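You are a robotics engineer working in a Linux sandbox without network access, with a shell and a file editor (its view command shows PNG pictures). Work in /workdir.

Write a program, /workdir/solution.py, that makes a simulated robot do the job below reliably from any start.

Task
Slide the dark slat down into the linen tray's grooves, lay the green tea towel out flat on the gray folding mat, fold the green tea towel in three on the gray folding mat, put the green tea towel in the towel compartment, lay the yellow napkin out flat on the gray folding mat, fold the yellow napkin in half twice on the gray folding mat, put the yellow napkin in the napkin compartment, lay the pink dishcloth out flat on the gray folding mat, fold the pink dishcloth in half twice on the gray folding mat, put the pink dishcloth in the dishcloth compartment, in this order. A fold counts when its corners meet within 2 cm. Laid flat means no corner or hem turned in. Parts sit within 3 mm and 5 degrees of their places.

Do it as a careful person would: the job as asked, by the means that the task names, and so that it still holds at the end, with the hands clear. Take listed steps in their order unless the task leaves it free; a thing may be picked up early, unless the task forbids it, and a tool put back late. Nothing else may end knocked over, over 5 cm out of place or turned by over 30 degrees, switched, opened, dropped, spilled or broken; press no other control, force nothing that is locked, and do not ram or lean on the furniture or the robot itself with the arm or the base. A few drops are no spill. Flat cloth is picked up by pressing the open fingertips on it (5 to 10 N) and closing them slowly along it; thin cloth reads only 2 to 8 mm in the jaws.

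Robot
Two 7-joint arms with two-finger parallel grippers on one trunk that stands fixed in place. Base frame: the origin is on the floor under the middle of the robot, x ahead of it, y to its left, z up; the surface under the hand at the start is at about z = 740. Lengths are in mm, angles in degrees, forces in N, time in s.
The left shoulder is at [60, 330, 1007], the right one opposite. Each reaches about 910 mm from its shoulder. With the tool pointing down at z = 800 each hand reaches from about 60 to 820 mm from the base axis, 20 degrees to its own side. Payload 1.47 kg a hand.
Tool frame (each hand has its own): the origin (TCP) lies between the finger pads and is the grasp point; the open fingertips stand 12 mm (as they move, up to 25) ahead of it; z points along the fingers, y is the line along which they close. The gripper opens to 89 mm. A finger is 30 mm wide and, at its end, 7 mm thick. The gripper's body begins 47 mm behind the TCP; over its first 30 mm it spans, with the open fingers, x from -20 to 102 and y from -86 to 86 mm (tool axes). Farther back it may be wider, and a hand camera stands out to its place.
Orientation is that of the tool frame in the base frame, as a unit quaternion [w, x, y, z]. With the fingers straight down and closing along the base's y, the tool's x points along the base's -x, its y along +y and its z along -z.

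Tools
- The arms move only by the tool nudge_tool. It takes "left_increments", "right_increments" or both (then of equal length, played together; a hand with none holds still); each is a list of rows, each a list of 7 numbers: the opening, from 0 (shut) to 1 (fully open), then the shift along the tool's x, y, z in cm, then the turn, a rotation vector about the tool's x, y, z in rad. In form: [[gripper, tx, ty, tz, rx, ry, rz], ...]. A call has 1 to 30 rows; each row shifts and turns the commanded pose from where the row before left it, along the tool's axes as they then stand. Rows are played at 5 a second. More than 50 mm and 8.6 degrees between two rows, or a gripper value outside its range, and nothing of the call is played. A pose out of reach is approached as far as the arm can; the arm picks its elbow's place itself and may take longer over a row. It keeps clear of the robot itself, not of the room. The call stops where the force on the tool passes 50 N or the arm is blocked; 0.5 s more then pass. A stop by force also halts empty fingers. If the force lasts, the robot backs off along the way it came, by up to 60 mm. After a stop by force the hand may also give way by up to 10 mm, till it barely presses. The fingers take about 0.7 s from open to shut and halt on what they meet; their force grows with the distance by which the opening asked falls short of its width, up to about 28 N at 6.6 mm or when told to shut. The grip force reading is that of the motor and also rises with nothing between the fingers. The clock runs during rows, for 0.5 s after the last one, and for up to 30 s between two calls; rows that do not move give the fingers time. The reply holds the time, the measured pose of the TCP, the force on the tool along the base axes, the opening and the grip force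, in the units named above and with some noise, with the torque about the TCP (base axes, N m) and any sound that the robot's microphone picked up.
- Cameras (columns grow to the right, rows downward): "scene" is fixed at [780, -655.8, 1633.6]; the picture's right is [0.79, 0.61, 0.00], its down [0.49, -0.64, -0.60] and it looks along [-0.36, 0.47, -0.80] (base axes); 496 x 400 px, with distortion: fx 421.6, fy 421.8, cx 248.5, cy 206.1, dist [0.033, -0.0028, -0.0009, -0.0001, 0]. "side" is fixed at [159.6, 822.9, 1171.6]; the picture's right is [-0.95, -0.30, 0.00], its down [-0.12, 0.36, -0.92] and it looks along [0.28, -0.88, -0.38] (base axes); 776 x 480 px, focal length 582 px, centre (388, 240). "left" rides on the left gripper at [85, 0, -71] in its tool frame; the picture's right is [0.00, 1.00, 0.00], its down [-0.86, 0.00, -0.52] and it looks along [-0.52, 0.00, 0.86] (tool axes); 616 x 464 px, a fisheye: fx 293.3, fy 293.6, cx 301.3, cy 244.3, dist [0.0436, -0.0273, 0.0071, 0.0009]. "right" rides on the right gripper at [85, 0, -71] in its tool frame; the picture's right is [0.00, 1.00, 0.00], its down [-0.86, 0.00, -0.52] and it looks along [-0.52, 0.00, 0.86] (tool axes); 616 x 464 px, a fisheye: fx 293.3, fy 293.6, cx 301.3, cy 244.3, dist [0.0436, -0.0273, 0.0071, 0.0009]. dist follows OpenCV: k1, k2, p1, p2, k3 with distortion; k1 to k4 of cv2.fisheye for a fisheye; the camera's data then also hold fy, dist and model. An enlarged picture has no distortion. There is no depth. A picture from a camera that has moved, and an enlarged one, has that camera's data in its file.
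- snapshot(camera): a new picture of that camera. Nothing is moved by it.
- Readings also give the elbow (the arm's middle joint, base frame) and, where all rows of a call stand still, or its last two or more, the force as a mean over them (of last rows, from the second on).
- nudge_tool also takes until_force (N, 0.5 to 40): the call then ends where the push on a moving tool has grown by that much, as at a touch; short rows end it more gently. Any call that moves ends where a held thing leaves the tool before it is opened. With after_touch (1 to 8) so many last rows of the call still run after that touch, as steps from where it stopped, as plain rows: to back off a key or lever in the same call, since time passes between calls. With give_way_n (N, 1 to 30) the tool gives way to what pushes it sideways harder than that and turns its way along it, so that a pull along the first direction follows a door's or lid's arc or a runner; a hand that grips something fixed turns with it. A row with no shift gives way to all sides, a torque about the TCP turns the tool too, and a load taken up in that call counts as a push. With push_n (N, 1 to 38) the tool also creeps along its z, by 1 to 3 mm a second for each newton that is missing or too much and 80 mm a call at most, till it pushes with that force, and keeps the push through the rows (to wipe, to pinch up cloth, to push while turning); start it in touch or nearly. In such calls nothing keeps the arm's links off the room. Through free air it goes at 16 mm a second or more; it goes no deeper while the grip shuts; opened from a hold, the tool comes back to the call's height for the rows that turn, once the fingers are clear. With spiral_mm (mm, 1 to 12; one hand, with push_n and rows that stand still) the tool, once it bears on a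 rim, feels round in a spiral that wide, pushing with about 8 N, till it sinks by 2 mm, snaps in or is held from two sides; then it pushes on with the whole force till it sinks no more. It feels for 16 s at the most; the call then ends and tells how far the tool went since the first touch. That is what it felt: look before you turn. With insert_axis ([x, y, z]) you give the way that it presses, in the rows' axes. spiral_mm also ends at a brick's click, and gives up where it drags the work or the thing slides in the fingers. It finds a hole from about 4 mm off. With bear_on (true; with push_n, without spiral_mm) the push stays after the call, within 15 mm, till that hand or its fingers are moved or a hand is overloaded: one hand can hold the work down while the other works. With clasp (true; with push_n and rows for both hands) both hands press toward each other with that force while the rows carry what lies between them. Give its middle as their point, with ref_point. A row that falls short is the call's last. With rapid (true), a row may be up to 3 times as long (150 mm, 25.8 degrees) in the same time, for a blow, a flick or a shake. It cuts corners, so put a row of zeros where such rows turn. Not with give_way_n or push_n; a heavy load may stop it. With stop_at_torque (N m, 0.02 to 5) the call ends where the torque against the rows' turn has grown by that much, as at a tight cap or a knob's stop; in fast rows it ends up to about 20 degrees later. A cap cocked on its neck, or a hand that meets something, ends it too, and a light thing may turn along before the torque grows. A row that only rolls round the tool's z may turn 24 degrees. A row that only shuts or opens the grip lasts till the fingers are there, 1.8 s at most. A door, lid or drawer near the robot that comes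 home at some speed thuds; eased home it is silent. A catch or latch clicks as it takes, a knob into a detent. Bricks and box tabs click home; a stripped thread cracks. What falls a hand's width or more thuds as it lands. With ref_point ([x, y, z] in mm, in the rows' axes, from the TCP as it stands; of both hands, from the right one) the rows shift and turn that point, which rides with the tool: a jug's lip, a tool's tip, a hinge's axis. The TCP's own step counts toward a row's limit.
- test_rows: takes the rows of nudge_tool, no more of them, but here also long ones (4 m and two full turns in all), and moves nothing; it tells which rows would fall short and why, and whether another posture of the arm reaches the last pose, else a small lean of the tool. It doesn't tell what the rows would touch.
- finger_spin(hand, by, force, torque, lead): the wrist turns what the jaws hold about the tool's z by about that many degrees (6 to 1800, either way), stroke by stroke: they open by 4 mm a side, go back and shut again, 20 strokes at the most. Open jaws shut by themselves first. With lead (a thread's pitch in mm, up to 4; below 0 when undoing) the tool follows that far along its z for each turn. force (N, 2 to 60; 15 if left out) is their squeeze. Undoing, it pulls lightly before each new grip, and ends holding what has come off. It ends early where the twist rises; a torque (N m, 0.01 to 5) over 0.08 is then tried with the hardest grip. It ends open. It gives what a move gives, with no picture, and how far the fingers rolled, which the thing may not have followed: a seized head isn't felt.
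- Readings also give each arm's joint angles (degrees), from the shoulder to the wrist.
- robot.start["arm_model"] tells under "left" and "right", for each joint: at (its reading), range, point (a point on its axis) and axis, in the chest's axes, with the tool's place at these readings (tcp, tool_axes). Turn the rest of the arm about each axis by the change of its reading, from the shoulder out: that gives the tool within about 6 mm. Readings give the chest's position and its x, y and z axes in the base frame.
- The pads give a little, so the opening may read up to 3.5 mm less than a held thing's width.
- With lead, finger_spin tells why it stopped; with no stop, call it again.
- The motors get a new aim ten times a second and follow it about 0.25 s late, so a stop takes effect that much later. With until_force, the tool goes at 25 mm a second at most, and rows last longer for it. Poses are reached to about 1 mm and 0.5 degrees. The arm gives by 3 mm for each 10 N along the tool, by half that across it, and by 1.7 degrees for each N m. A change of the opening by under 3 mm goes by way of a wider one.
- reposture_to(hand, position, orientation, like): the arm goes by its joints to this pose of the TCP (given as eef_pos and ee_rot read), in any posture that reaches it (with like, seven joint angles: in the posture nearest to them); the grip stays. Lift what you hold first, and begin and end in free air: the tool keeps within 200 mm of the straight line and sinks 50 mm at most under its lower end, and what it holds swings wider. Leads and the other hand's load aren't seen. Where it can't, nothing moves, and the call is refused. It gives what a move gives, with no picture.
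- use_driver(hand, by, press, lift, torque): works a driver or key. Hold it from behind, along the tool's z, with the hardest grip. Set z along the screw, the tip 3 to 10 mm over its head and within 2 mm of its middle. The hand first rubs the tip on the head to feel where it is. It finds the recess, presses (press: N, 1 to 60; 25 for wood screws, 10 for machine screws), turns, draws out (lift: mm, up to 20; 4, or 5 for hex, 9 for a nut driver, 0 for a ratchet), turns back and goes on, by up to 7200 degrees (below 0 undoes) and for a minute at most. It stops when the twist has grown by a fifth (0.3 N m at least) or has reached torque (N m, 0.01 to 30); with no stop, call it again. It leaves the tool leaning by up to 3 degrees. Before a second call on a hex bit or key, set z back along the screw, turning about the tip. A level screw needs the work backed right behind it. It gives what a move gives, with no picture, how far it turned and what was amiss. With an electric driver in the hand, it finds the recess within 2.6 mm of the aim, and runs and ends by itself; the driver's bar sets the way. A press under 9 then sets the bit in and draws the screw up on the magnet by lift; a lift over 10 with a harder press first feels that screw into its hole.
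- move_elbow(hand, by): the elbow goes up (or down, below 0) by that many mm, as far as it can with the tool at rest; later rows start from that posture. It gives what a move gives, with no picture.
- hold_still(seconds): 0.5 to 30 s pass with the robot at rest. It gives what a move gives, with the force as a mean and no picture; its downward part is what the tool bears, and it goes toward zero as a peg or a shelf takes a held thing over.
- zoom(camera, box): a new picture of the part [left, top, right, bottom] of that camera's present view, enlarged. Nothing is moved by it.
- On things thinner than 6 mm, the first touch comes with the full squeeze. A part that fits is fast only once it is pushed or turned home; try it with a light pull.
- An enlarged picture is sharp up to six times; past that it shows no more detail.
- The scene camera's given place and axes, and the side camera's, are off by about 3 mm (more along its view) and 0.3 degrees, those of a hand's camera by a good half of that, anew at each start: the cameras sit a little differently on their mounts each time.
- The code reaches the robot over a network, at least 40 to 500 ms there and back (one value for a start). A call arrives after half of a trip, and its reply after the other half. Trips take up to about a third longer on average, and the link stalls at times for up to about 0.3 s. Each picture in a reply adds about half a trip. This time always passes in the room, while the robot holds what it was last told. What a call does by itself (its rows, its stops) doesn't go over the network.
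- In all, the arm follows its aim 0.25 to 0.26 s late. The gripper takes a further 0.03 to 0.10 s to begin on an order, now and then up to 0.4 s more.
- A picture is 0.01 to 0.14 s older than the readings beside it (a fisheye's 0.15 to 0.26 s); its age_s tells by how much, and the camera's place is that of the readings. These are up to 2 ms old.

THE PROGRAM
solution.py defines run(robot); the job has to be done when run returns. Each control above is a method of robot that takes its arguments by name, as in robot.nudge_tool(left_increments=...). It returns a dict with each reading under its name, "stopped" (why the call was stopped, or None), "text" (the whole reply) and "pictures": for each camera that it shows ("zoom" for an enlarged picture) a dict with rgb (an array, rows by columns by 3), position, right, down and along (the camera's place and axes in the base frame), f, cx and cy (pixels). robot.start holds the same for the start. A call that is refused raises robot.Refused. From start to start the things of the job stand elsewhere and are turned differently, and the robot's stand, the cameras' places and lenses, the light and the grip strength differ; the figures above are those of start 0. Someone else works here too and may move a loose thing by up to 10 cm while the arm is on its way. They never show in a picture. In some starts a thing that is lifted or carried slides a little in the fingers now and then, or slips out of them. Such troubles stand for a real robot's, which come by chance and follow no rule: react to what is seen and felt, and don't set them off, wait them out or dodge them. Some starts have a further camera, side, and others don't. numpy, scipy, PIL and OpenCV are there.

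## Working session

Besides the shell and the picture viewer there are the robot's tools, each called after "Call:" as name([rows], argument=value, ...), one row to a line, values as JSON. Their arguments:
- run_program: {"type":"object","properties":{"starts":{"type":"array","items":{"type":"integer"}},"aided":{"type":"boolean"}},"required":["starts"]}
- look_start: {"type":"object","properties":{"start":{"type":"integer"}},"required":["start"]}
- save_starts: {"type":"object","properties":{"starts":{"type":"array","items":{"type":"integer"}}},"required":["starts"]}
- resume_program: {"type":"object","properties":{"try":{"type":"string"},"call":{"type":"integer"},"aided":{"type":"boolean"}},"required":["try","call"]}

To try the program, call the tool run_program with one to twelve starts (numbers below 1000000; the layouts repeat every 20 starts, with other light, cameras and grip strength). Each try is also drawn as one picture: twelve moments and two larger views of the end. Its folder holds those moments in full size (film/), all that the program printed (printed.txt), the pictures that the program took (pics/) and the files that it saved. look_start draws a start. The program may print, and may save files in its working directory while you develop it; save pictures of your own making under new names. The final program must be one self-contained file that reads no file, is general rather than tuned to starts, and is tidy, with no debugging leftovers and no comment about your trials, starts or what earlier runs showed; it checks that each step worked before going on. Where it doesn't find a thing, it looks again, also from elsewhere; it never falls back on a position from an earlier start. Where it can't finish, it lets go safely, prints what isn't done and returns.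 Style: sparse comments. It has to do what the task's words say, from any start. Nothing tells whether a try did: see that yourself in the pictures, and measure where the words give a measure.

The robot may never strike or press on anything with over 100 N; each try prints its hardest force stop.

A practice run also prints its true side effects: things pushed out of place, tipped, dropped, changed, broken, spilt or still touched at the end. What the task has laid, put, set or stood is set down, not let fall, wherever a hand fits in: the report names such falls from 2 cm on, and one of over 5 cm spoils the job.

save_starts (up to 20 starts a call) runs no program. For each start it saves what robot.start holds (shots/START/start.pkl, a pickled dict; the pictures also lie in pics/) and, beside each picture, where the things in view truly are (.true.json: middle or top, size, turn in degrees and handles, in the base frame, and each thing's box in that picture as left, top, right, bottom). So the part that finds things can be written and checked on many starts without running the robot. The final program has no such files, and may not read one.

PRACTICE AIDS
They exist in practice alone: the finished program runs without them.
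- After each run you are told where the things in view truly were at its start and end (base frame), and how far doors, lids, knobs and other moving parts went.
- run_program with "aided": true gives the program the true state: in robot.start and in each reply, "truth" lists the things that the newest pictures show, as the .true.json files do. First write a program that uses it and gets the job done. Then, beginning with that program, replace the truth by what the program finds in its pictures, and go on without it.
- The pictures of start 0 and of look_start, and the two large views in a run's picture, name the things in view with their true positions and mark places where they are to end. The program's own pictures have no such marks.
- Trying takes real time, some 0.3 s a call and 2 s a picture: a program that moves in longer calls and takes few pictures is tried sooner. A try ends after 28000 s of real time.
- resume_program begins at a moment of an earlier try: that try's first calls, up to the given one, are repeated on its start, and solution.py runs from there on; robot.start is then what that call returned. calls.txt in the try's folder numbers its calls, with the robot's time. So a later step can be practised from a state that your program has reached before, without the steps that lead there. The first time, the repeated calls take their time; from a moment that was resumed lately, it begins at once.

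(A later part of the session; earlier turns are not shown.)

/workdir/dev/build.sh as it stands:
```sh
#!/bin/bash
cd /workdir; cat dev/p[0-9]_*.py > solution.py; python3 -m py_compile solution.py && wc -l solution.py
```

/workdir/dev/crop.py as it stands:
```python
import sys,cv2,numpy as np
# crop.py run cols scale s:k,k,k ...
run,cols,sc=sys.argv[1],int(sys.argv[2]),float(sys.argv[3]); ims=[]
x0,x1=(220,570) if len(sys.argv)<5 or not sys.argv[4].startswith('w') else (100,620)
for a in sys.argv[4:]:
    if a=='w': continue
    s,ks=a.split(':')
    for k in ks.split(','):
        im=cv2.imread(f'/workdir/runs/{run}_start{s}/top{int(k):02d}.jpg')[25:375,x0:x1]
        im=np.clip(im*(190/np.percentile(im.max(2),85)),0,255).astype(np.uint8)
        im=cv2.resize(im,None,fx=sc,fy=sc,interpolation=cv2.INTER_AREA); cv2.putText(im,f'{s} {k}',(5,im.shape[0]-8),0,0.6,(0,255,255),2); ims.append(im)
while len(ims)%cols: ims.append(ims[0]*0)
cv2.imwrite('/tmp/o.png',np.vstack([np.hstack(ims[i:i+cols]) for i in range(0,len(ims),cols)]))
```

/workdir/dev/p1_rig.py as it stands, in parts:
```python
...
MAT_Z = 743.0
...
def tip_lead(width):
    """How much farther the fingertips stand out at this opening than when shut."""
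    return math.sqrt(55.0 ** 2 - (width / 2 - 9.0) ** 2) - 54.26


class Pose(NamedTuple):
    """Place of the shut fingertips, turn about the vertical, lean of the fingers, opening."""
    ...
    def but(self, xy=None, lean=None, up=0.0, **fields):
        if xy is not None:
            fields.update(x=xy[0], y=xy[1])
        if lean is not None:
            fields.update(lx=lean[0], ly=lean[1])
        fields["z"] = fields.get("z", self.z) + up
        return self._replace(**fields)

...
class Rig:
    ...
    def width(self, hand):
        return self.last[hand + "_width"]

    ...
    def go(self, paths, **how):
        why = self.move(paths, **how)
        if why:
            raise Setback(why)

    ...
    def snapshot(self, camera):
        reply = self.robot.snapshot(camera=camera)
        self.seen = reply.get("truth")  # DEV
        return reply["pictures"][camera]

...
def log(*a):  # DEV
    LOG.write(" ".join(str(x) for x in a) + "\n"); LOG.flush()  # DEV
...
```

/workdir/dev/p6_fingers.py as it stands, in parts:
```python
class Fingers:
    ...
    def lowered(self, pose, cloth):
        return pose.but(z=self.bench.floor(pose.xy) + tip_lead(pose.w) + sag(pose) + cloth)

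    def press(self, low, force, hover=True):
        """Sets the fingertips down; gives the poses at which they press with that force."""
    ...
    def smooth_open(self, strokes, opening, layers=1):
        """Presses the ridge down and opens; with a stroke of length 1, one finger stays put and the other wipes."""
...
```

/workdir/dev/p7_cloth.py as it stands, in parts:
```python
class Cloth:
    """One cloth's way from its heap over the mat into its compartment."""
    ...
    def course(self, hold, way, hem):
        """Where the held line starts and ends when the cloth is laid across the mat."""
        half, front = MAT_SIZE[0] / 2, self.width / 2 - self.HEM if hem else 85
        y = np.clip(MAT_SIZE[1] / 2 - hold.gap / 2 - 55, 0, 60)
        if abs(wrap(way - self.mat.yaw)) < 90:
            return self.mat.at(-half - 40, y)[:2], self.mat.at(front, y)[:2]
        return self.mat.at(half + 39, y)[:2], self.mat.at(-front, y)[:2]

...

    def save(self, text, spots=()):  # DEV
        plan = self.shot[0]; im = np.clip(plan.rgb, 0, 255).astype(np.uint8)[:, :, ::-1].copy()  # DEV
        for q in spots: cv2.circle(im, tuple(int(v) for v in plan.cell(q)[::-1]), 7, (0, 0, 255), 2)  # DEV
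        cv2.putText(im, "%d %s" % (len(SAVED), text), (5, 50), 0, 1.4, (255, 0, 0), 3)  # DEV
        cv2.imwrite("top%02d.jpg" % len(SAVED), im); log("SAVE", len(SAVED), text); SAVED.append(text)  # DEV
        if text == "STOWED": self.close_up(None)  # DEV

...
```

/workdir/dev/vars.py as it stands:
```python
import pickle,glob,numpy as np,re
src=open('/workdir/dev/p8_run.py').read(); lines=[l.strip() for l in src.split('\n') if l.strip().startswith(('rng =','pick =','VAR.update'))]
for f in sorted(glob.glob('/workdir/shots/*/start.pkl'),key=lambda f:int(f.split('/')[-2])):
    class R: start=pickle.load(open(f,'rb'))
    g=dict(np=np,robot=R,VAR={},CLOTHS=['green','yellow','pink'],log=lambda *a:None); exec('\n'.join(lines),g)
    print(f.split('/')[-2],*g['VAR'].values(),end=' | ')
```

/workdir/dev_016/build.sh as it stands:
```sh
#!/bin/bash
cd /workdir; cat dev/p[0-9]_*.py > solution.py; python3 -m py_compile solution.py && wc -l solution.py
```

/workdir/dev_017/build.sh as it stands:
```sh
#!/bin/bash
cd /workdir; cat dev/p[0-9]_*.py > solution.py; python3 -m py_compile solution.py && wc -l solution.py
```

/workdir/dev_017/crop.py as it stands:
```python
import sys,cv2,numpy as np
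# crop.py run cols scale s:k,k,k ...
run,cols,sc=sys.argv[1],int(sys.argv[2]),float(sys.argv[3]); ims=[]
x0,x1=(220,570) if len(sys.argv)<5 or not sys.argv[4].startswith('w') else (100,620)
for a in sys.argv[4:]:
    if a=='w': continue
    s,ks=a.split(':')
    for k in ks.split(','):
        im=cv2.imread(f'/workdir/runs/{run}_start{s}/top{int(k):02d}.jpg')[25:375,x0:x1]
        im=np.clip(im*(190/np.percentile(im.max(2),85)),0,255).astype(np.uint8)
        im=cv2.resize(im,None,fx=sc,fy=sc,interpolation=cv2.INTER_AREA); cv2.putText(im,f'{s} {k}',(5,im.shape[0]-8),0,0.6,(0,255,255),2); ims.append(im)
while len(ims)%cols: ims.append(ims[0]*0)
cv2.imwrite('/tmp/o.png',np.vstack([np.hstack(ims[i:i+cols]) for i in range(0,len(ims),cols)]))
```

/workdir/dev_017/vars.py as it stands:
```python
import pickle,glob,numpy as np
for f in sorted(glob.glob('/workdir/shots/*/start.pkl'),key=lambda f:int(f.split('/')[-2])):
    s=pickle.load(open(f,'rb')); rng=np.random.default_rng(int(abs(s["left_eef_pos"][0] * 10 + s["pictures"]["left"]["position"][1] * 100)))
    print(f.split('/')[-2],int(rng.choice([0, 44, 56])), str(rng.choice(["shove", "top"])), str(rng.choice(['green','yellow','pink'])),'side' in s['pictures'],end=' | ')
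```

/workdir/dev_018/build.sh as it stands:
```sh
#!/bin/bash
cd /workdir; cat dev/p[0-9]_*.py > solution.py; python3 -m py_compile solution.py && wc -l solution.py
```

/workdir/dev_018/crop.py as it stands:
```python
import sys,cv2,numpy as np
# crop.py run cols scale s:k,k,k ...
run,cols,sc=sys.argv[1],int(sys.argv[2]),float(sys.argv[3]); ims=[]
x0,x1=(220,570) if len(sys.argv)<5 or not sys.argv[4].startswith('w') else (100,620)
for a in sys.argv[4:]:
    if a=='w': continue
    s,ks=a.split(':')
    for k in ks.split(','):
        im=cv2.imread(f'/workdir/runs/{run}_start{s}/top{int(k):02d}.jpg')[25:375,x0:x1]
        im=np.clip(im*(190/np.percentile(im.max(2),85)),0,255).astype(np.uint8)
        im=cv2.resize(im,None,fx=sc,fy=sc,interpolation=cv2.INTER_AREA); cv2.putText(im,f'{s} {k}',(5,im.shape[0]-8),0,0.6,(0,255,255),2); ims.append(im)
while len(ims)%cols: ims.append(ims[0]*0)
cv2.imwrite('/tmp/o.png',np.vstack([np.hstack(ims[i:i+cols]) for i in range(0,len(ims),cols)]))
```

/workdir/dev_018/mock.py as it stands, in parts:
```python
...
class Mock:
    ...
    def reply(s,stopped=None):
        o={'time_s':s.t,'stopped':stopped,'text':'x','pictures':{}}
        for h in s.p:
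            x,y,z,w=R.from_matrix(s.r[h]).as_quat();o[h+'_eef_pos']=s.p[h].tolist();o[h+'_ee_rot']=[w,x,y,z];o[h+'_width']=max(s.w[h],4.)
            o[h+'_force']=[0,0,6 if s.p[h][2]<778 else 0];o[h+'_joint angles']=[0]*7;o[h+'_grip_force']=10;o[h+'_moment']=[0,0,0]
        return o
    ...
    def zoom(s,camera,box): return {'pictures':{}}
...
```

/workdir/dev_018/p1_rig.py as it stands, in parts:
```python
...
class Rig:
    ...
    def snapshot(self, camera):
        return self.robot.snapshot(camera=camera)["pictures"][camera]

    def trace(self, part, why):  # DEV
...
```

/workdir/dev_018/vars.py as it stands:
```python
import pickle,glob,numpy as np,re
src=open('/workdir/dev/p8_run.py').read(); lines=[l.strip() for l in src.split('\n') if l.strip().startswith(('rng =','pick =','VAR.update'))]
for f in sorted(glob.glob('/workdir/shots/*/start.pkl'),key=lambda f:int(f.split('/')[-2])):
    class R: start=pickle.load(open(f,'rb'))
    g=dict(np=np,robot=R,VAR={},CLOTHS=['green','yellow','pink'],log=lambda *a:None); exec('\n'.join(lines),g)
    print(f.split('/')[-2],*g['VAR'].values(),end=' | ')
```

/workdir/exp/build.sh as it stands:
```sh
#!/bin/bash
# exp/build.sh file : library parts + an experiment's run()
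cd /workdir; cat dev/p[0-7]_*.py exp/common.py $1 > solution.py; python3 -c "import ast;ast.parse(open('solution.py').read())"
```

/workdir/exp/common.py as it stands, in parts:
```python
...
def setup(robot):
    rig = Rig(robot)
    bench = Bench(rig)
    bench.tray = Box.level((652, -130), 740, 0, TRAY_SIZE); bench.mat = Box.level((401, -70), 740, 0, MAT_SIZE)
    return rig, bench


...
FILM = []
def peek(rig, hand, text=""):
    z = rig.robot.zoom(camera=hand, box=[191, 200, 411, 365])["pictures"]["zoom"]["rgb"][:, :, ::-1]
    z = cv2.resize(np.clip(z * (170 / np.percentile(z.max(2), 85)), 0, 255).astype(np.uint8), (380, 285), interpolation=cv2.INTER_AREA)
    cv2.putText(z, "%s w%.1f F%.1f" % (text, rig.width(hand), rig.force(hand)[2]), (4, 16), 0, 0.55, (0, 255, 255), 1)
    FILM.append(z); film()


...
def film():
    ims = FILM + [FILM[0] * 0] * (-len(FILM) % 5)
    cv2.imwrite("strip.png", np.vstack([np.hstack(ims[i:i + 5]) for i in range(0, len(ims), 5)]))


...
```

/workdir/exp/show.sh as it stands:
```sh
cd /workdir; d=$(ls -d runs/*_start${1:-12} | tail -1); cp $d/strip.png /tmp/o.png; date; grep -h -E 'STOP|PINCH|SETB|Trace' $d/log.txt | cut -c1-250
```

Call:
resume_program(try="018_start12", call=52, aided=true)

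```text
start 12: the program ran to its end; ended at 142 s after 33 calls; force stops 0; side effects: none; picture: runs/027_start12/film.png
truly, at the start (base frame, mm): dark slat middle [479.0, -466.0, 773.0], turned -20.0 degrees; green tea towel middle [374.0, -418.0, 758.0]; gray folding mat top [401.0, -70.0, 743.0], turned -90.0 degrees; towel compartment top [652.0, -314.0, 746.0], turned -90.0 degrees; yellow napkin middle [387.0, 293.0, 759.0]; napkin compartment top [652.0, -53.0, 746.0], turned -90.0 degrees; pink dishcloth middle [541.0, 346.0, 756.0]; dishcloth compartment top [652.0, 131.0, 746.0], turned -90.0 degrees; linen tray middle [652.0, -130.0, 761.0], turned -90.0 degrees; slat stand middle [479.0, -466.0, 751.0], turned -20.0 degrees
truly, at the end (base frame, mm): dark slat middle [479.0, -466.0, 773.0], turned -20.0 degrees; green tea towel middle [374.0, -418.0, 758.0]; gray folding mat top [401.0, -70.0, 743.0], turned -90.0 degrees; towel compartment top [652.0, -314.0, 746.0], turned -90.0 degrees; yellow napkin middle [387.0, 293.0, 759.0]; napkin compartment top [652.0, -53.0, 746.0], turned -90.0 degrees; pink dishcloth middle [645.0, 134.0, 754.0]; dishcloth compartment top [652.0, 131.0, 746.0], turned -90.0 degrees; slat stand middle [479.0, -466.0, 751.0], turned -20.0 degrees; linen tray middle [652.0, -130.0, 761.0], turned -90.0 degrees
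 [118. 133. 133. 145.] 12 [398. -50.]
[[ 322.    3.]
 [ 335. -114.]
 [ 469. -110.]
 [ 465.   23.]]
 [142. 111. 131. 126.] 6 [643. 134.]
[[580. 205.]
 [587.  63.]
 [698.  68.]
 [706. 198.]] True
```

```bash
cd /workdir; exp/show.sh; d=$(ls -d runs/*_start12 | tail -1); grep -E '^(TRUTH|LOWER|LOOK|EXC)' $d/log.txt; python3 dev/vars.py
```

```text
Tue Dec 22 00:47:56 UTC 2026
PINCH [('right', 3.6)]
PINCH [('left', 9.2)]
TRUTH [[317, 79, 747], [336, -147, 750], [462, -148, 744], [454, 91, 749]] top 761.0 d [126, 138, 227, 239, 266, 269]
LOOK pink area 33677.0 True [250. 123. 260. 141.] misfit 9.7 [ 8.  9. 10.  5.] [391. -32.] yaw 5
LOWER [ 6. 10.] [-62.  67.] -3
TRUTH [[326, -11, 752], [339, -108, 746], [466, -105, 752], [459, 8, 744]] top 768.0 d [98, 113, 127, 135, 167, 169]
LOOK pink area 17310.0 True [118. 133. 133. 145.] misfit 11.6 [11.  5.  5. 12.] [398. -50.] yaw 6
TRUTH [[586, 197, 748], [590, 65, 747], [698, 71, 761], [705, 194, 751]] top 771.0 d [109, 119, 124, 132, 169, 173]
LOOK pink area 16357.0 True [142. 111. 131. 126.] misfit 6.0 [6. 5. 2. 1.] [643. 134.] yaw 3
EXCESS stow [ 14.1 -16.6   2.6  -2. ]
0 pink 38 | 1 green 38 | 2 yellow 38 | 3 yellow 12 | 4 pink 38 | 5 green 38 | 6 pink 38 | 7 green 38 | 8 yellow 12 | 9 yellow 38 | 10 pink 38 | 11 pink 38 | 12 pink 12 | 13 green 12 | 14 pink 12 | 15 green 38 | 16 pink 38 | 17 yellow 38 | 18 pink 12 | 19 green 12 | 30 yellow 12 | 34 yellow 12 | 35 pink 12 | 36 yellow 12 | 37 pink 12 | 38 pink 12 | 39 yellow 38 | 40 green 38 | 41 green 38 | 42 yellow 38 | 43 pink 12 | 44 pink 38 | 45 pink 38 | 46 green 38 | 47 pink 38 | 48 yellow 12 | 49 pink 12 | 50 pink 12 | 51 yellow 12 | 52 green 12 | 
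```

View /tmp/o.png

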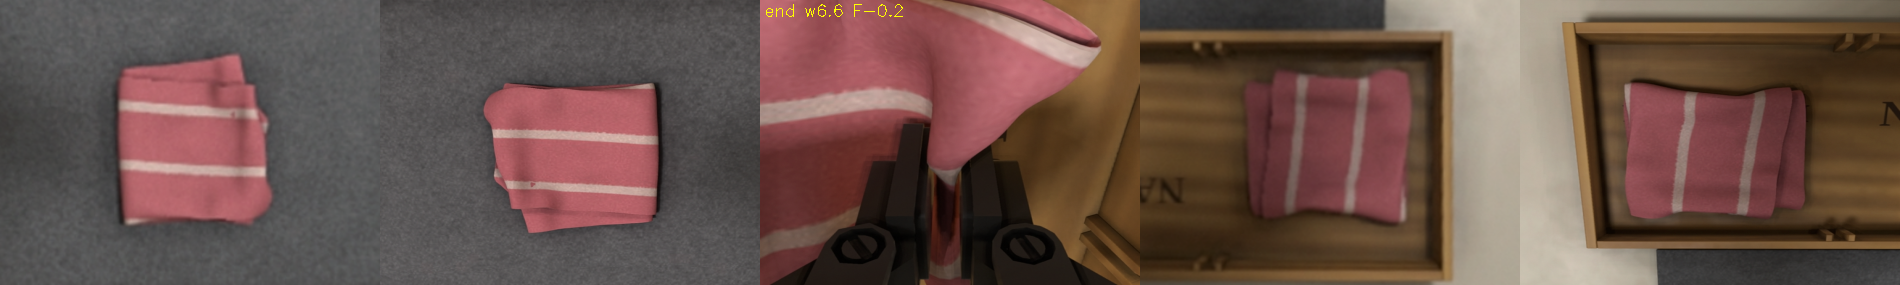

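```bash
cd /workdir; sed -i '/self.truth()  # DEV/d; /def truth(self)/,/log("TRUTH"/d' dev/p7_cloth.py; sed -i '/self.seen = reply.get/d' dev/p1_rig.py; python3 - <<'E'
p='/workdir/dev/p1_rig.py'; s=open(p).read()
s=s.replace('''        reply = self.robot.snapshot(camera=camera)
        return reply["pictures"][camera]
''','''        return self.robot.snapshot(camera=camera)["pictures"][camera]
'''); open(p,'w').write(s)
p='/workdir/dev/p7_cloth.py'; s=open(p).read()
s=s.replace("\n\n\n    def save(","\n\n    def save("); open(p,'w').write(s)
E
(timeout 280 python3 dev/t.py 0 4 > /tmp/a.txt 2>&1 &) ; timeout 280 python3 dev/t.py 6 9 2>&1 | cut -c1-260 | tail -22; sleep 5; cut -c1-260 /tmp/a.txt | tail -30; dev/build.sh
```

```text
237 done en tea towel
== 6 green 239 9 10 ['drag', 'drag', 'drag', 'drag', 'drag', '2.2 0 hem', '2.1 180 hem', 'crease', 'edge 8', 'STOWED']
234 done ellow napkin
== 7 yellow 237 10 11 ['drag', '0.7 180 hem', '0.6 180 hem', 'drag', 'drag', '2.0 0 hem', 'crease', 'crease', 'edge 149', 'edge 185', 'STOWED']
252 done nk dishcloth
== 8 pink 254 10 11 ['drag', '2.0 0 hem', 'drag', 'drag', 'drag', '2.0 0 hem', '2.2 0 hem', 'crease', 'edge 151', 'edge 184', 'STOWED']
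156 done en tea towel
== 0 green 158 6 7 ['drag', 'drag', '2.2 0 hem', 'crease', 'crease', 'edge 8', 'STOWED']
169 done ellow napkin
== 1 yellow 172 7 8 ['drag', '0.7 180 hem', '2.0 0 hem', 'crease', 'crease', 'edge 149', 'edge 185', 'STOWED']
176 done nk dishcloth
== 2 pink 179 7 8 ['drag', '2.0 0 hem', '2.0 0 hem', 'crease', 'crease', 'edge 151', 'edge 184', 'STOWED']
160 done en tea towel
== 3 green 162 6 7 ['drag', '0.5 0 diag', '2.2 0 hem', '2.1 180 hem', 'crease', 'edge 8', 'STOWED']
1722 solution.py
```

```bash
cd /workdir; sed -i 's/self.mat.at(front, y)\[:2\]/self.mat.at(3 + front, y)[:2]/; s/self.mat.at(-front, y)\[:2\]/self.mat.at(3 - front, y)[:2]/' dev/p7_cloth.py; dev/build.sh
```

```text
1722 solution.py
```

Call:
run_program(starts=[5,7,13,15,19,40,2,8,12,38,11,39])

```text
start 5: the program ran to its end; ended at 441 s after 188 calls; force stops 0; side effects: none; picture: runs/028_start5/film.png
truly, at the start (base frame, mm): dark slat middle [477.0, -496.0, 773.0], turned -18.0 degrees; green tea towel middle [374.0, -418.0, 758.0]; gray folding mat top [401.0, -70.0, 743.0], turned -90.0 degrees; towel compartment top [652.0, -314.0, 746.0], turned -90.0 degrees; yellow napkin middle [387.0, 293.0, 759.0]; napkin compartment top [652.0, -53.0, 746.0], turned -90.0 degrees; pink dishcloth middle [540.0, 346.0, 756.0]; dishcloth compartment top [652.0, 131.0, 746.0], turned -90.0 degrees; linen tray middle [652.0, -130.0, 761.0], turned -90.0 degrees; slat stand middle [477.0, -496.0, 751.0], turned -18.0 degrees
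truly, at the end (base frame, mm): dark slat middle [477.0, -496.0, 773.0], turned -18.0 degrees; green tea towel middle [492.0, -65.0, 755.0]; gray folding mat top [401.0, -70.0, 743.0], turned -90.0 degrees; towel compartment top [652.0, -314.0, 746.0], turned -90.0 degrees; yellow napkin middle [382.0, 293.0, 759.0]; napkin compartment top [652.0, -53.0, 746.0], turned -90.0 degrees; pink dishcloth middle [540.0, 346.0, 756.0]; dishcloth compartment top [652.0, 131.0, 746.0], turned -90.0 degrees; slat stand middle [477.0, -496.0, 751.0], turned -18.0 degrees; linen tray middle [652.0, -130.0, 761.0], turned -90.0 degrees
137 green stopped in row 9 (left hand): the held thing left the tool; the comman
Not done: folding and putting away the green tea towel

start 7: the program ran to its end; ended at 447 s after 223 calls; force stops 2, the hardest at 61 N; side effects: none; picture: runs/028_start7/film.png
truly, at the start (base frame, mm): dark slat middle [476.0, -466.0, 773.0], turned -8.0 degrees; green tea towel middle [374.0, -418.0, 758.0]; gray folding mat top [401.0, -70.0, 743.0], turned -90.0 degrees; towel compartment top [652.0, -314.0, 746.0], turned -90.0 degrees; yellow napkin middle [387.0, 293.0, 759.0]; napkin compartment top [652.0, -53.0, 746.0], turned -90.0 degrees; pink dishcloth middle [540.0, 346.0, 756.0]; dishcloth compartment top [652.0, 131.0, 746.0], turned -90.0 degrees; linen tray middle [652.0, -130.0, 761.0], turned -90.0 degrees; slat stand middle [476.0, -466.0, 751.0], turned -8.0 degrees
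truly, at the end (base frame, mm): dark slat middle [476.0, -466.0, 773.0], turned -8.0 degrees; green tea towel middle [646.0, -313.0, 752.0]; gray folding mat top [401.0, -70.0, 743.0], turned -90.0 degrees; towel compartment top [652.0, -314.0, 746.0], turned -90.0 degrees; yellow napkin middle [393.0, -292.0, 758.0]; napkin compartment top [652.0, -53.0, 746.0], turned -90.0 degrees; pink dishcloth middle [541.0, 347.0, 756.0]; dishcloth compartment top [652.0, 131.0, 746.0], turned -90.0 degrees; slat stand middle [476.0, -466.0, 751.0], turned -8.0 degrees; linen tray middle [652.0, -130.0, 761.0], turned -90.0 degrees
376 done en tea towel
434 yellow stopped in row 3 (left hand): the force on the tool passed its limit a
Not done: folding and putting away the yellow napkin

start 13: the program ran to its end; ended at 436 s after 224 calls; force stops 0; side effects: none; picture: runs/028_start13/film.png
truly, at the start (base frame, mm): dark slat middle [498.0, -494.0, 773.0], turned 18.0 degrees; green tea towel middle [374.0, -418.0, 758.0]; gray folding mat top [401.0, -70.0, 743.0], turned -90.0 degrees; towel compartment top [652.0, -314.0, 746.0], turned -90.0 degrees; yellow napkin middle [387.0, 293.0, 759.0]; napkin compartment top [652.0, -53.0, 746.0], turned -90.0 degrees; pink dishcloth middle [540.0, 346.0, 756.0]; dishcloth compartment top [652.0, 131.0, 746.0], turned -90.0 degrees; linen tray middle [652.0, -130.0, 761.0], turned -90.0 degrees; slat stand middle [498.0, -494.0, 751.0], turned 18.0 degrees
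truly, at the end (base frame, mm): dark slat middle [498.0, -494.0, 773.0], turned 18.0 degrees; green tea towel middle [652.0, -305.0, 751.0]; gray folding mat top [401.0, -70.0, 743.0], turned -90.0 degrees; towel compartment top [652.0, -314.0, 746.0], turned -90.0 degrees; yellow napkin middle [405.0, -9.0, 744.0]; napkin compartment top [652.0, -53.0, 746.0], turned -90.0 degrees; pink dishcloth middle [541.0, 347.0, 756.0]; dishcloth compartment top [652.0, 131.0, 746.0], turned -90.0 degrees; slat stand middle [498.0, -494.0, 751.0], turned 18.0 degrees; linen tray middle [652.0, -130.0, 761.0], turned -90.0 degrees
117 green stopped in row 11 (left hand): the held thing left the tool; the comma
325 done en tea towel
Not done: folding and putting away the yellow napkin

start 15: the program ran to its end; ended at 445 s after 194 calls; force stops 0; side effects: none; picture: runs/028_start15/film.png
truly, at the start (base frame, mm): dark slat middle [489.0, -475.0, 773.0], turned 33.0 degrees; green tea towel middle [374.0, -418.0, 758.0]; gray folding mat top [401.0, -70.0, 743.0], turned -90.0 degrees; towel compartment top [652.0, -314.0, 746.0], turned -90.0 degrees; yellow napkin middle [387.0, 293.0, 759.0]; napkin compartment top [652.0, -53.0, 746.0], turned -90.0 degrees; pink dishcloth middle [540.0, 346.0, 756.0]; dishcloth compartment top [652.0, 131.0, 746.0], turned -90.0 degrees; linen tray middle [652.0, -130.0, 761.0], turned -90.0 degrees; slat stand middle [489.0, -475.0, 751.0], turned 33.0 degrees
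truly, at the end (base frame, mm): dark slat middle [489.0, -475.0, 773.0], turned 33.0 degrees; green tea towel middle [413.0, 89.0, 747.0]; gray folding mat top [401.0, -70.0, 743.0], turned -90.0 degrees; towel compartment top [652.0, -314.0, 746.0], turned -90.0 degrees; yellow napkin middle [387.0, 293.0, 759.0]; napkin compartment top [652.0, -53.0, 746.0], turned -90.0 degrees; pink dishcloth middle [540.0, 346.0, 756.0]; dishcloth compartment top [652.0, 131.0, 746.0], turned -90.0 degrees; slat stand middle [489.0, -475.0, 751.0], turned 33.0 degrees; linen tray middle [652.0, -130.0, 761.0], turned -90.0 degrees
Not done: folding and putting away the green tea towel

start 19: the program ran to its end; ended at 446 s after 219 calls; force stops 1, the hardest at 50 N; side effects: none; picture: runs/028_start19/film.png
truly, at the start (base frame, mm): dark slat middle [493.0, -455.0, 773.0], turned 24.0 degrees; green tea towel middle [374.0, -418.0, 758.0]; gray folding mat top [401.0, -70.0, 743.0], turned -90.0 degrees; towel compartment top [652.0, -314.0, 746.0], turned -90.0 degrees; yellow napkin middle [387.0, 293.0, 759.0]; napkin compartment top [652.0, -53.0, 746.0], turned -90.0 degrees; pink dishcloth middle [540.0, 346.0, 756.0]; dishcloth compartment top [652.0, 131.0, 746.0], turned -90.0 degrees; slat stand middle [493.0, -455.0, 751.0], turned 24.0 degrees; linen tray middle [652.0, -130.0, 761.0], turned -90.0 degrees
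truly, at the end (base frame, mm): dark slat middle [493.0, -455.0, 773.0], turned 24.0 degrees; green tea towel middle [381.0, 4.0, 755.0]; gray folding mat top [401.0, -70.0, 743.0], turned -90.0 degrees; towel compartment top [652.0, -314.0, 746.0], turned -90.0 degrees; yellow napkin middle [389.0, 294.0, 759.0]; napkin compartment top [652.0, -53.0, 746.0], turned -90.0 degrees; pink dishcloth middle [540.0, 346.0, 756.0]; dishcloth compartment top [652.0, 131.0, 746.0], turned -90.0 degrees; slat stand middle [493.0, -455.0, 751.0], turned 24.0 degrees; linen tray middle [652.0, -130.0, 761.0], turned -90.0 degrees
153 green stopped in row 7 (right hand): the force on the tool passed its limit 
Not done: folding and putting away the green tea towel

start 40: the program ran to its end; ended at 442 s after 204 calls; force stops 0; side effects: none; picture: runs/028_start40/film.png
truly, at the start (base frame, mm): dark slat middle [469.0, -489.0, 773.0], turned -6.0 degrees; green tea towel middle [374.0, -418.0, 758.0]; gray folding mat top [401.0, -70.0, 743.0], turned -90.0 degrees; towel compartment top [652.0, -314.0, 746.0], turned -90.0 degrees; yellow napkin middle [387.0, 293.0, 759.0]; napkin compartment top [652.0, -53.0, 746.0], turned -90.0 degrees; pink dishcloth middle [540.0, 346.0, 756.0]; dishcloth compartment top [652.0, 131.0, 746.0], turned -90.0 degrees; linen tray middle [652.0, -130.0, 761.0], turned -90.0 degrees; slat stand middle [469.0, -489.0, 751.0], turned -6.0 degrees
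truly, at the end (base frame, mm): dark slat middle [469.0, -489.0, 773.0], turned -6.0 degrees; green tea towel middle [410.0, -46.0, 745.0]; gray folding mat top [401.0, -70.0, 743.0], turned -90.0 degrees; towel compartment top [652.0, -314.0, 746.0], turned -90.0 degrees; yellow napkin middle [387.0, 293.0, 759.0]; napkin compartment top [652.0, -53.0, 746.0], turned -90.0 degrees; pink dishcloth middle [540.0, 346.0, 756.0]; dishcloth compartment top [652.0, 131.0, 746.0], turned -90.0 degrees; slat stand middle [469.0, -489.0, 751.0], turned -6.0 degrees; linen tray middle [652.0, -130.0, 761.0], turned -90.0 degrees
302 green stopped in row 20 (right hand): the held thing left the tool; the comm
Not done: folding and putting away the green tea towel

start 2: the program ran to its end; ended at 453 s after 223 calls; force stops 0; side effects: none; picture: runs/028_start2/film.png
truly, at the start (base frame, mm): dark slat middle [499.0, -445.0, 773.0], turned -2.0 degrees; green tea towel middle [374.0, -418.0, 758.0]; gray folding mat top [401.0, -70.0, 743.0], turned -90.0 degrees; towel compartment top [652.0, -314.0, 746.0], turned -90.0 degrees; yellow napkin middle [387.0, 293.0, 759.0]; napkin compartment top [652.0, -53.0, 746.0], turned -90.0 degrees; pink dishcloth middle [540.0, 346.0, 756.0]; dishcloth compartment top [652.0, 131.0, 746.0], turned -90.0 degrees; linen tray middle [652.0, -130.0, 761.0], turned -90.0 degrees; slat stand middle [499.0, -445.0, 751.0], turned -2.0 degrees
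truly, at the end (base frame, mm): dark slat middle [499.0, -445.0, 773.0], turned -2.0 degrees; green tea towel middle [374.0, -418.0, 758.0]; gray folding mat top [401.0, -70.0, 743.0], turned -90.0 degrees; towel compartment top [652.0, -314.0, 746.0], turned -90.0 degrees; yellow napkin middle [634.0, -47.0, 750.0]; napkin compartment top [652.0, -53.0, 746.0], turned -90.0 degrees; pink dishcloth middle [427.0, -81.0, 752.0]; dishcloth compartment top [652.0, 131.0, 746.0], turned -90.0 degrees; slat stand middle [499.0, -445.0, 751.0], turned -2.0 degrees; linen tray middle [652.0, -130.0, 761.0], turned -90.0 degrees
334 done ellow napkin
Not done: folding and putting away the pink dishcloth

start 8: the program ran to its end; ended at 438 s after 216 calls; force stops 0; side effects: none; picture: runs/028_start8/film.png
truly, at the start (base frame, mm): dark slat middle [491.0, -445.0, 773.0], turned -8.0 degrees; green tea towel middle [374.0, -418.0, 758.0]; gray folding mat top [401.0, -70.0, 743.0], turned -90.0 degrees; towel compartment top [652.0, -314.0, 746.0], turned -90.0 degrees; yellow napkin middle [387.0, 293.0, 759.0]; napkin compartment top [652.0, -53.0, 746.0], turned -90.0 degrees; pink dishcloth middle [540.0, 346.0, 756.0]; dishcloth compartment top [652.0, 131.0, 746.0], turned -90.0 degrees; linen tray middle [652.0, -130.0, 761.0], turned -90.0 degrees; slat stand middle [491.0, -445.0, 751.0], turned -8.0 degrees
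truly, at the end (base frame, mm): dark slat middle [491.0, -445.0, 773.0], turned -8.0 degrees; green tea towel middle [374.0, -418.0, 758.0]; gray folding mat top [401.0, -70.0, 743.0], turned -90.0 degrees; towel compartment top [652.0, -314.0, 746.0], turned -90.0 degrees; yellow napkin middle [401.0, -100.0, 749.0]; napkin compartment top [652.0, -53.0, 746.0], turned -90.0 degrees; pink dishcloth middle [541.0, 347.0, 756.0]; dishcloth compartment top [652.0, 131.0, 746.0], turned -90.0 degrees; slat stand middle [491.0, -445.0, 751.0], turned -8.0 degrees; linen tray middle [652.0, -130.0, 761.0], turned -90.0 degrees
276 yellow stopped in row 15 (left hand): the held thing left the tool; the comma
Not done: folding and putting away the yellow napkin

start 12: the program ran to its end; ended at 452 s after 229 calls; force stops 1, the hardest at 50 N; side effects: none; picture: runs/028_start12/film.png
truly, at the start (base frame, mm): dark slat middle [479.0, -466.0, 773.0], turned -20.0 degrees; green tea towel middle [374.0, -418.0, 758.0]; gray folding mat top [401.0, -70.0, 743.0], turned -90.0 degrees; towel compartment top [652.0, -314.0, 746.0], turned -90.0 degrees; yellow napkin middle [387.0, 293.0, 759.0]; napkin compartment top [652.0, -53.0, 746.0], turned -90.0 degrees; pink dishcloth middle [541.0, 346.0, 756.0]; dishcloth compartment top [652.0, 131.0, 746.0], turned -90.0 degrees; linen tray middle [652.0, -130.0, 761.0], turned -90.0 degrees; slat stand middle [479.0, -466.0, 751.0], turned -20.0 degrees
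truly, at the end (base frame, mm): dark slat middle [479.0, -466.0, 773.0], turned -20.0 degrees; green tea towel middle [373.0, -418.0, 757.0]; gray folding mat top [401.0, -70.0, 743.0], turned -90.0 degrees; towel compartment top [652.0, -314.0, 746.0], turned -90.0 degrees; yellow napkin middle [392.0, 301.0, 754.0]; napkin compartment top [652.0, -53.0, 746.0], turned -90.0 degrees; pink dishcloth middle [394.0, -8.0, 747.0]; dishcloth compartment top [652.0, 131.0, 746.0], turned -90.0 degrees; slat stand middle [479.0, -466.0, 751.0], turned -20.0 degrees; linen tray middle [652.0, -130.0, 761.0], turned -90.0 degrees
109 pink stopped in row 3 (right hand): the held thing left the tool; the comma
320 pink stopped in row 4 (right hand): the force on the tool passed its limit 
Not done: folding and putting away the pink dishcloth

start 38: the program ran to its end; ended at 455 s after 232 calls; force stops 0; side effects: none; picture: runs/028_start38/film.png
truly, at the start (base frame, mm): dark slat middle [465.0, -496.0, 773.0], turned 4.0 degrees; green tea towel middle [374.0, -418.0, 758.0]; gray folding mat top [401.0, -70.0, 743.0], turned -90.0 degrees; towel compartment top [652.0, -314.0, 746.0], turned -90.0 degrees; yellow napkin middle [387.0, 293.0, 759.0]; napkin compartment top [652.0, -53.0, 746.0], turned -90.0 degrees; pink dishcloth middle [540.0, 346.0, 756.0]; dishcloth compartment top [652.0, 131.0, 746.0], turned -90.0 degrees; linen tray middle [652.0, -130.0, 761.0], turned -90.0 degrees; slat stand middle [465.0, -496.0, 751.0], turned 4.0 degrees
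truly, at the end (base frame, mm): dark slat middle [465.0, -496.0, 773.0], turned 4.0 degrees; green tea towel middle [374.0, -418.0, 758.0]; gray folding mat top [401.0, -70.0, 743.0], turned -90.0 degrees; towel compartment top [652.0, -314.0, 746.0], turned -90.0 degrees; yellow napkin middle [387.0, 293.0, 759.0]; napkin compartment top [652.0, -53.0, 746.0], turned -90.0 degrees; pink dishcloth middle [497.0, -15.0, 752.0]; dishcloth compartment top [652.0, 131.0, 746.0], turned -90.0 degrees; slat stand middle [465.0, -496.0, 751.0], turned 4.0 degrees; linen tray middle [652.0, -130.0, 761.0], turned -90.0 degrees
Not done: folding and putting away the pink dishcloth

start 11: the program ran to its end; ended at 444 s after 187 calls; force stops 0; side effects: none; picture: runs/028_start11/film.png
truly, at the start (base frame, mm): dark slat middle [491.0, -431.0, 773.0], turned -7.0 degrees; green tea towel middle [374.0, -418.0, 758.0]; gray folding mat top [401.0, -70.0, 743.0], turned -90.0 degrees; towel compartment top [652.0, -314.0, 746.0], turned -90.0 degrees; yellow napkin middle [387.0, 293.0, 759.0]; napkin compartment top [652.0, -53.0, 746.0], turned -90.0 degrees; pink dishcloth middle [540.0, 346.0, 756.0]; dishcloth compartment top [652.0, 131.0, 746.0], turned -90.0 degrees; linen tray middle [652.0, -130.0, 761.0], turned -90.0 degrees; slat stand middle [491.0, -431.0, 751.0], turned -7.0 degrees
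truly, at the end (base frame, mm): dark slat middle [491.0, -431.0, 773.0], turned -7.0 degrees; green tea towel middle [374.0, -418.0, 758.0]; gray folding mat top [401.0, -70.0, 743.0], turned -90.0 degrees; towel compartment top [652.0, -314.0, 746.0], turned -90.0 degrees; yellow napkin middle [387.0, 293.0, 759.0]; napkin compartment top [652.0, -53.0, 746.0], turned -90.0 degrees; pink dishcloth middle [402.0, -15.0, 745.0]; dishcloth compartment top [652.0, 131.0, 746.0], turned -90.0 degrees; slat stand middle [491.0, -431.0, 751.0], turned -7.0 degrees; linen tray middle [652.0, -130.0, 761.0], turned -90.0 degrees
Not done: folding and putting away the pink dishcloth

start 39: the program ran to its end; ended at 457 s after 234 calls; force stops 0; side effects: none; picture: runs/028_start39/film.png
truly, at the start (base frame, mm): dark slat middle [493.0, -455.0, 773.0], turned 24.0 degrees; green tea towel middle [374.0, -418.0, 758.0]; gray folding mat top [401.0, -70.0, 743.0], turned -90.0 degrees; towel compartment top [652.0, -314.0, 746.0], turned -90.0 degrees; yellow napkin middle [387.0, 293.0, 759.0]; napkin compartment top [652.0, -53.0, 746.0], turned -90.0 degrees; pink dishcloth middle [540.0, 346.0, 756.0]; dishcloth compartment top [652.0, 131.0, 746.0], turned -90.0 degrees; linen tray middle [652.0, -130.0, 761.0], turned -90.0 degrees; slat stand middle [493.0, -455.0, 751.0], turned 24.0 degrees
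truly, at the end (base frame, mm): dark slat middle [493.0, -455.0, 773.0], turned 24.0 degrees; green tea towel middle [374.0, -418.0, 758.0]; gray folding mat top [401.0, -70.0, 743.0], turned -90.0 degrees; towel compartment top [652.0, -314.0, 746.0], turned -90.0 degrees; yellow napkin middle [329.0, -32.0, 750.0]; napkin compartment top [652.0, -53.0, 746.0], turned -90.0 degrees; pink dishcloth middle [541.0, 347.0, 756.0]; dishcloth compartment top [652.0, 131.0, 746.0], turned -90.0 degrees; slat stand middle [493.0, -455.0, 751.0], turned 24.0 degrees; linen tray middle [652.0, -130.0, 761.0], turned -90.0 degrees
Not done: folding and putting away the yellow napkin
```

```bash
cd /workdir; cat > dev/st.sh <<'E'
cd /workdir; for d in runs/$1_start*; do echo -n "${d##*start}: "; grep -h -E '^(STATE|SETBACK)' $d/log.txt | awk '$1=="SETBACK"{printf "! "; next} {if($2!=c){printf "[%s] ",substr($2,1,1); c=$2}; if($3=="None")printf "."; else printf " %s@%s ", $3, $4; t=$4} END{print " end", t}'; done
E
chmod +x dev/st.sh; dev/st.sh 028; grep -h -o 'STOP [^/]*' runs/028_start*/log.txt | sed 's/[0-9.]\+/N/g' | sort | uniq -c | sort -rn | cut -c1-170
```

```text
11: [p] ...... 0@183  1@206 ....... 0@440  end 440
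12: [p] .....! .... 0@214 ....! ...... end 448
13: [g] .....! ....... 0@282  1@300  2@325 [y] .... 0@433  end 433
15: [g] ................ 0@421  1@441  end 441
19: [g] ..... 0@130  1@146 ! ....... 0@326  1@342 .... end 443
2: [y] .... 0@113 ...... 0@267  1@288  2@312  3@334 [p] ..... end 449
38: [p] .... 0@102  1@124 ...... 0@288  1@309 ...... end 451
39: [y] ........ 0@194  1@211 ...... 0@364  1@380 ... end 453
40: [g] ........ 0@208  1@227 ..! ..... 0@439  end 439
5: [g] .....! .... 0@265 ...... end 436
7: [g] ............. 0@335  1@353  2@376 [y] ..! . end 445
8: [y] ... 0@86  1@105 ......! .... 0@392  1@412 . end 435
     95 STOP stopped in row N (left hand): the force on the tool changed by as much as was asked; the commanded pose now lies on the row's line, as far along as the tool 
     24 STOP stopped in row N (right hand): the force on the tool changed by as much as was asked; the commanded pose now lies on the row's line, as far along as the tool
     14 STOP reposture 
      3 STOP stopped in row N (left hand): the held thing left the tool; the commanded pose is now the measured one 
      2 STOP stopped in row N (right hand): the held thing left the tool; the commanded pose is now the measured one 
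      2 STOP stopped in row N (right hand): the force on the tool passed its limit at N N (the readings are from after the stop); the commanded pose is now the measured o
      2 STOP stopped in row N (left hand): the force on the tool passed its limit at N N (the readings are from after the stop); the commanded pose is now the measured on
```

```bash
cd /workdir; for s in 11 2 38 39 8; do grep -E -A14 'SAVE.*edge' runs/028_start$s/log.txt | grep -E '^(SAVE|PINCH|LOWER|LOOK|EXCESS 2|PRESS)' | cut -c1-110 | sed "s/^/$s /"; done; python3 - <<'E'
import re,glob
out=[]
for s in (11,2,38,39,8):
    ks=[int(k) for k in re.findall(r'SAVE (\d+) edge',open(f'/workdir/runs/028_start{s}/log.txt').read())]
    out.append(f"{s}:"+",".join(f"{k},{k+1}" for k in ks if glob.glob(f'/workdir/runs/028_start{s}/top{k+1:02d}.jpg')))
import os; os.system("cd /workdir; python3 dev/crop.py 028 6 0.9 "+" ".join(out))
E
```

```text
11 SAVE 7 edge 155
11 PRESS [('right', np.float64(2.3))]
11 PINCH [('right', 6.7)]
11 LOWER [ -7. -14.] [-24.  82.] 6
2 SAVE 12 edge 145
2 PRESS [('right', np.float64(6.8))]
2 PINCH [('right', 3.7)]
2 LOWER [ -8. -12.] [-56.  78.] 2
2 SAVE 13 edge 193
2 PRESS [('right', np.float64(3.4))]
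2 PINCH [('right', 4.2)]
2 LOOK yellow area 19038.0 True [135. 135. 136. 143.] misfit 9.8 [10.  1.  5.  5.] [639. -50.] yaw 4
38 SAVE 5 edge 150
38 PRESS [('right', np.float64(4.8))]
38 PINCH [('right', 3.6)]
38 LOWER [-13.  11.] [-78.  66.] -8
38 SAVE 13 edge 153
38 PRESS [('right', np.float64(4.4))]
38 PINCH [('right', 3.7)]
38 LOWER [-3.  7.] [-73.  59.] -6
39 SAVE 9 edge 148
39 PRESS [('right', np.float64(2.5))]
39 PINCH [('right', 9.3)]
39 LOWER [-6. 10.] [-45.  82.] -8
39 SAVE 17 edge 145
39 PRESS [('right', np.float64(2.3))]
39 PINCH [('right', 8.6)]
39 LOWER [10. 19.] [-43.  78.] -7
8 SAVE 4 edge 150
8 PRESS [('right', np.float64(3.9))]
8 PINCH [('right', 3.4)]
8 LOWER [ 2. 15.] [-73.  57.] -8
8 SAVE 16 edge 146
8 PRESS [('right', np.float64(4.7))]
8 PINCH [('right', 4.0)]
8 LOWER [-0. 15.] [-75.  62.] -8
```

View /tmp/o.png

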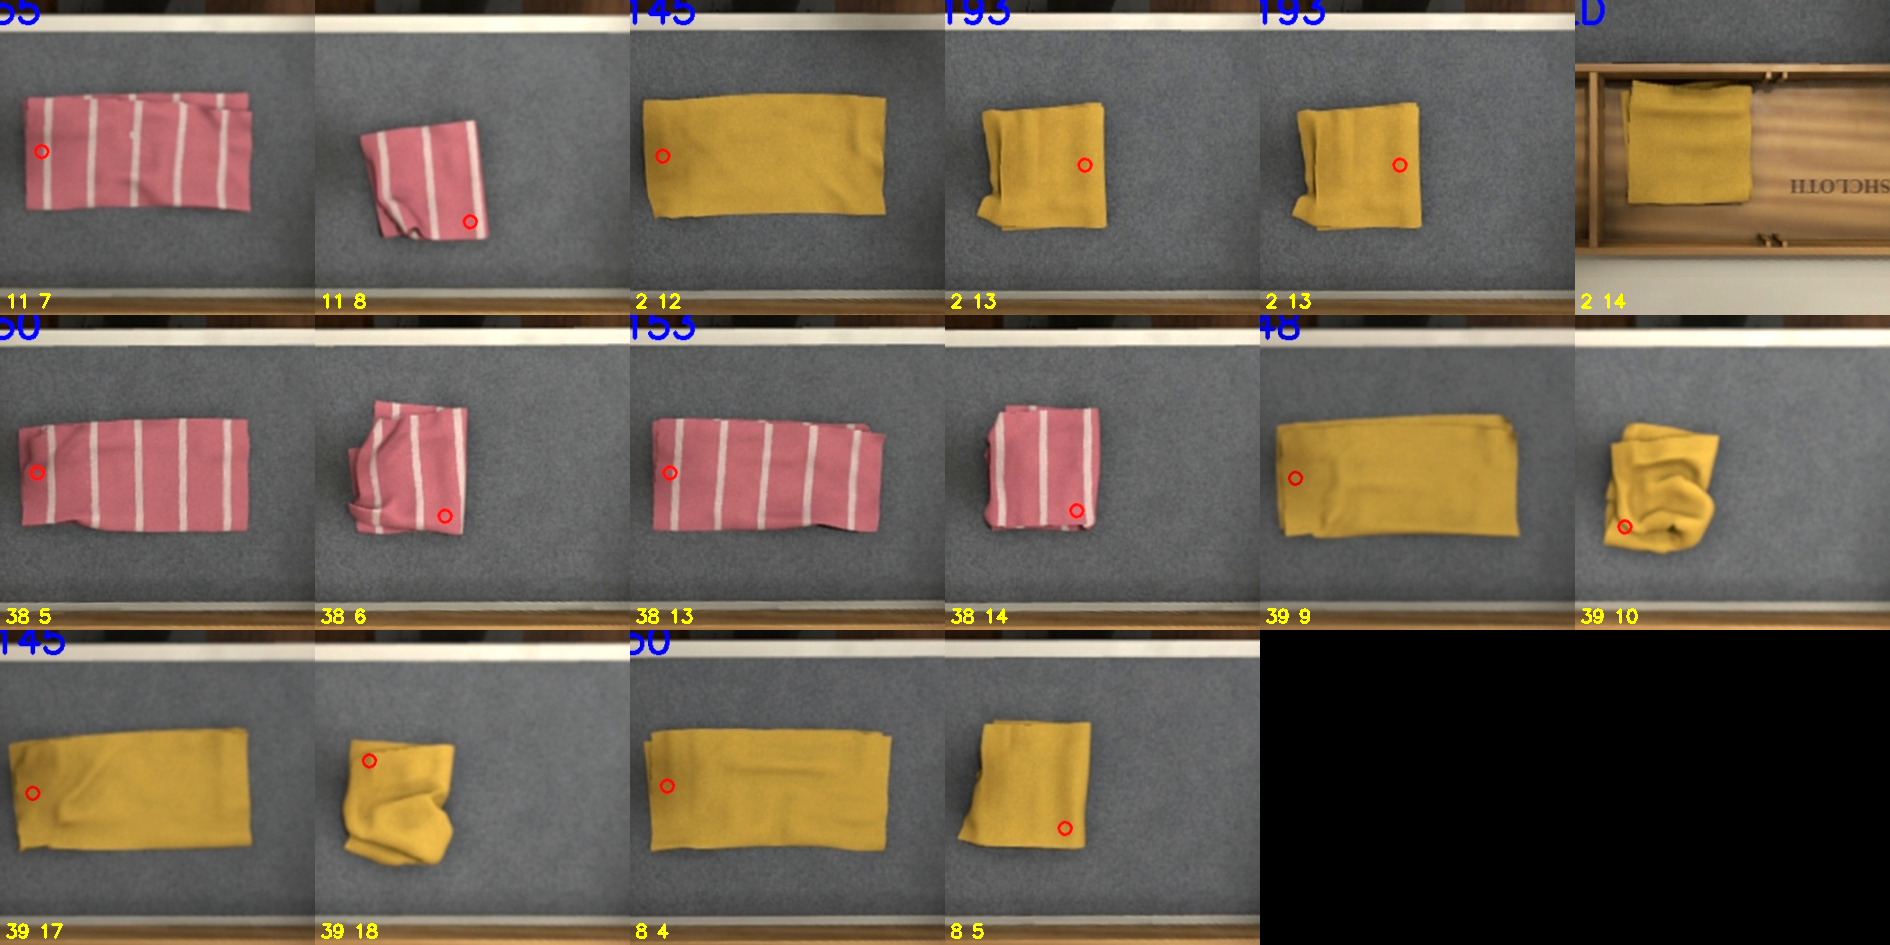

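```bash
cd /workdir; cat >> exp/common.py <<'E'


def wide(rig, hand, text=""):
    z = rig.snapshot(hand)["rgb"][90:420, 81:521, ::-1]
    z = cv2.resize(np.clip(z * (170 / np.percentile(z.max(2), 85)), 0, 255).astype(np.uint8), (380, 285), interpolation=cv2.INTER_AREA)
    cv2.putText(z, "%s w%.1f F%.1f" % (text, rig.width(hand), rig.force(hand)[2]), (4, 16), 0, 0.55, (0, 255, 255), 1)
    FILM.append(z); film()


def top_pinch(cloth, hand, grip, force, pace, shots=False):
    f, rig = cloth.fingers, cloth.rig
    p = f.press({hand: f.lowered(grip, 1.5)}, force)[hand]
    rig.go({hand: p}, step=2, rest=2)
    p = p.but(up=0.25 * (rig.force(hand)[2] - force))
    steps = math.ceil(grip.w / pace)
    path = [p.but(w=p.w * (1 - k / steps), up=tip_lead(p.w * (1 - max(k - 1, 0) / steps)) - tip_lead(p.w)) for k in range(steps + 1)]
    rig.go({hand: path[:steps // 2 + 1]}, rest=2); peek(rig, hand, "F%d mid" % force)
    rig.go({hand: path[steps // 2 + 1:]}, rest=2); peek(rig, hand, "shut")
    return p
E
cat > exp/e6.py <<'E'


def run(robot):
    rig, bench = setup(robot)
    cloth = Cloth(bench, "pink"); cloth.place = bench.mat.xy; hand = "right"
    for y, force in ((-90, 28), (25, 16)):
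        p = top_pinch(cloth, hand, Pose(385, y, MAT_Z, -180, w=56), force, 5)
        rig.go({hand: rig.aim[hand].but(z=MAT_Z + 55)}, step=15, rest=1); wide(rig, hand, "up")
        z = rig.robot.zoom(camera="scene", box=[215, 150, 335, 240])["pictures"]["zoom"]["rgb"][:, :, ::-1]; FILM.append(cv2.resize(z, (380, 285)))
        rig.go({hand: rig.aim[hand].but(z=MAT_Z + 8)}, step=15)
        cloth.fingers.smooth_open({hand: np.zeros(2)}, 60, 2); wide(rig, hand, "after")
E
exp/build.sh exp/e6.py; python3 - <<'E'
import numpy as np
d=np.array([390,-40,760])-[780,-655.8,1633.6]; print(248+421*(d@[.79,.61,0])/(d@[-.36,.47,-.8]),206+421*(d@[.49,-.64,-.6])/(d@[-.36,.47,-.8]))
E
```

```text
273.19123491857044 183.22800091432134
```

Call:
resume_program(try="018_start12", call=52)

```text
start 12: the program ran to its end; ended at 144 s after 28 calls; force stops 0; side effects: none; picture: runs/029_start12/film.png
truly, at the start (base frame, mm): dark slat middle [479.0, -466.0, 773.0], turned -20.0 degrees; green tea towel middle [374.0, -418.0, 758.0]; gray folding mat top [401.0, -70.0, 743.0], turned -90.0 degrees; towel compartment top [652.0, -314.0, 746.0], turned -90.0 degrees; yellow napkin middle [387.0, 293.0, 759.0]; napkin compartment top [652.0, -53.0, 746.0], turned -90.0 degrees; pink dishcloth middle [541.0, 346.0, 756.0]; dishcloth compartment top [652.0, 131.0, 746.0], turned -90.0 degrees; linen tray middle [652.0, -130.0, 761.0], turned -90.0 degrees; slat stand middle [479.0, -466.0, 751.0], turned -20.0 degrees
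truly, at the end (base frame, mm): dark slat middle [479.0, -466.0, 773.0], turned -20.0 degrees; green tea towel middle [374.0, -418.0, 758.0]; gray folding mat top [401.0, -70.0, 743.0], turned -90.0 degrees; towel compartment top [652.0, -314.0, 746.0], turned -90.0 degrees; yellow napkin middle [387.0, 293.0, 759.0]; napkin compartment top [652.0, -53.0, 746.0], turned -90.0 degrees; pink dishcloth middle [392.0, -34.0, 751.0]; dishcloth compartment top [652.0, 131.0, 746.0], turned -90.0 degrees; linen tray middle [652.0, -130.0, 761.0], turned -90.0 degrees
```

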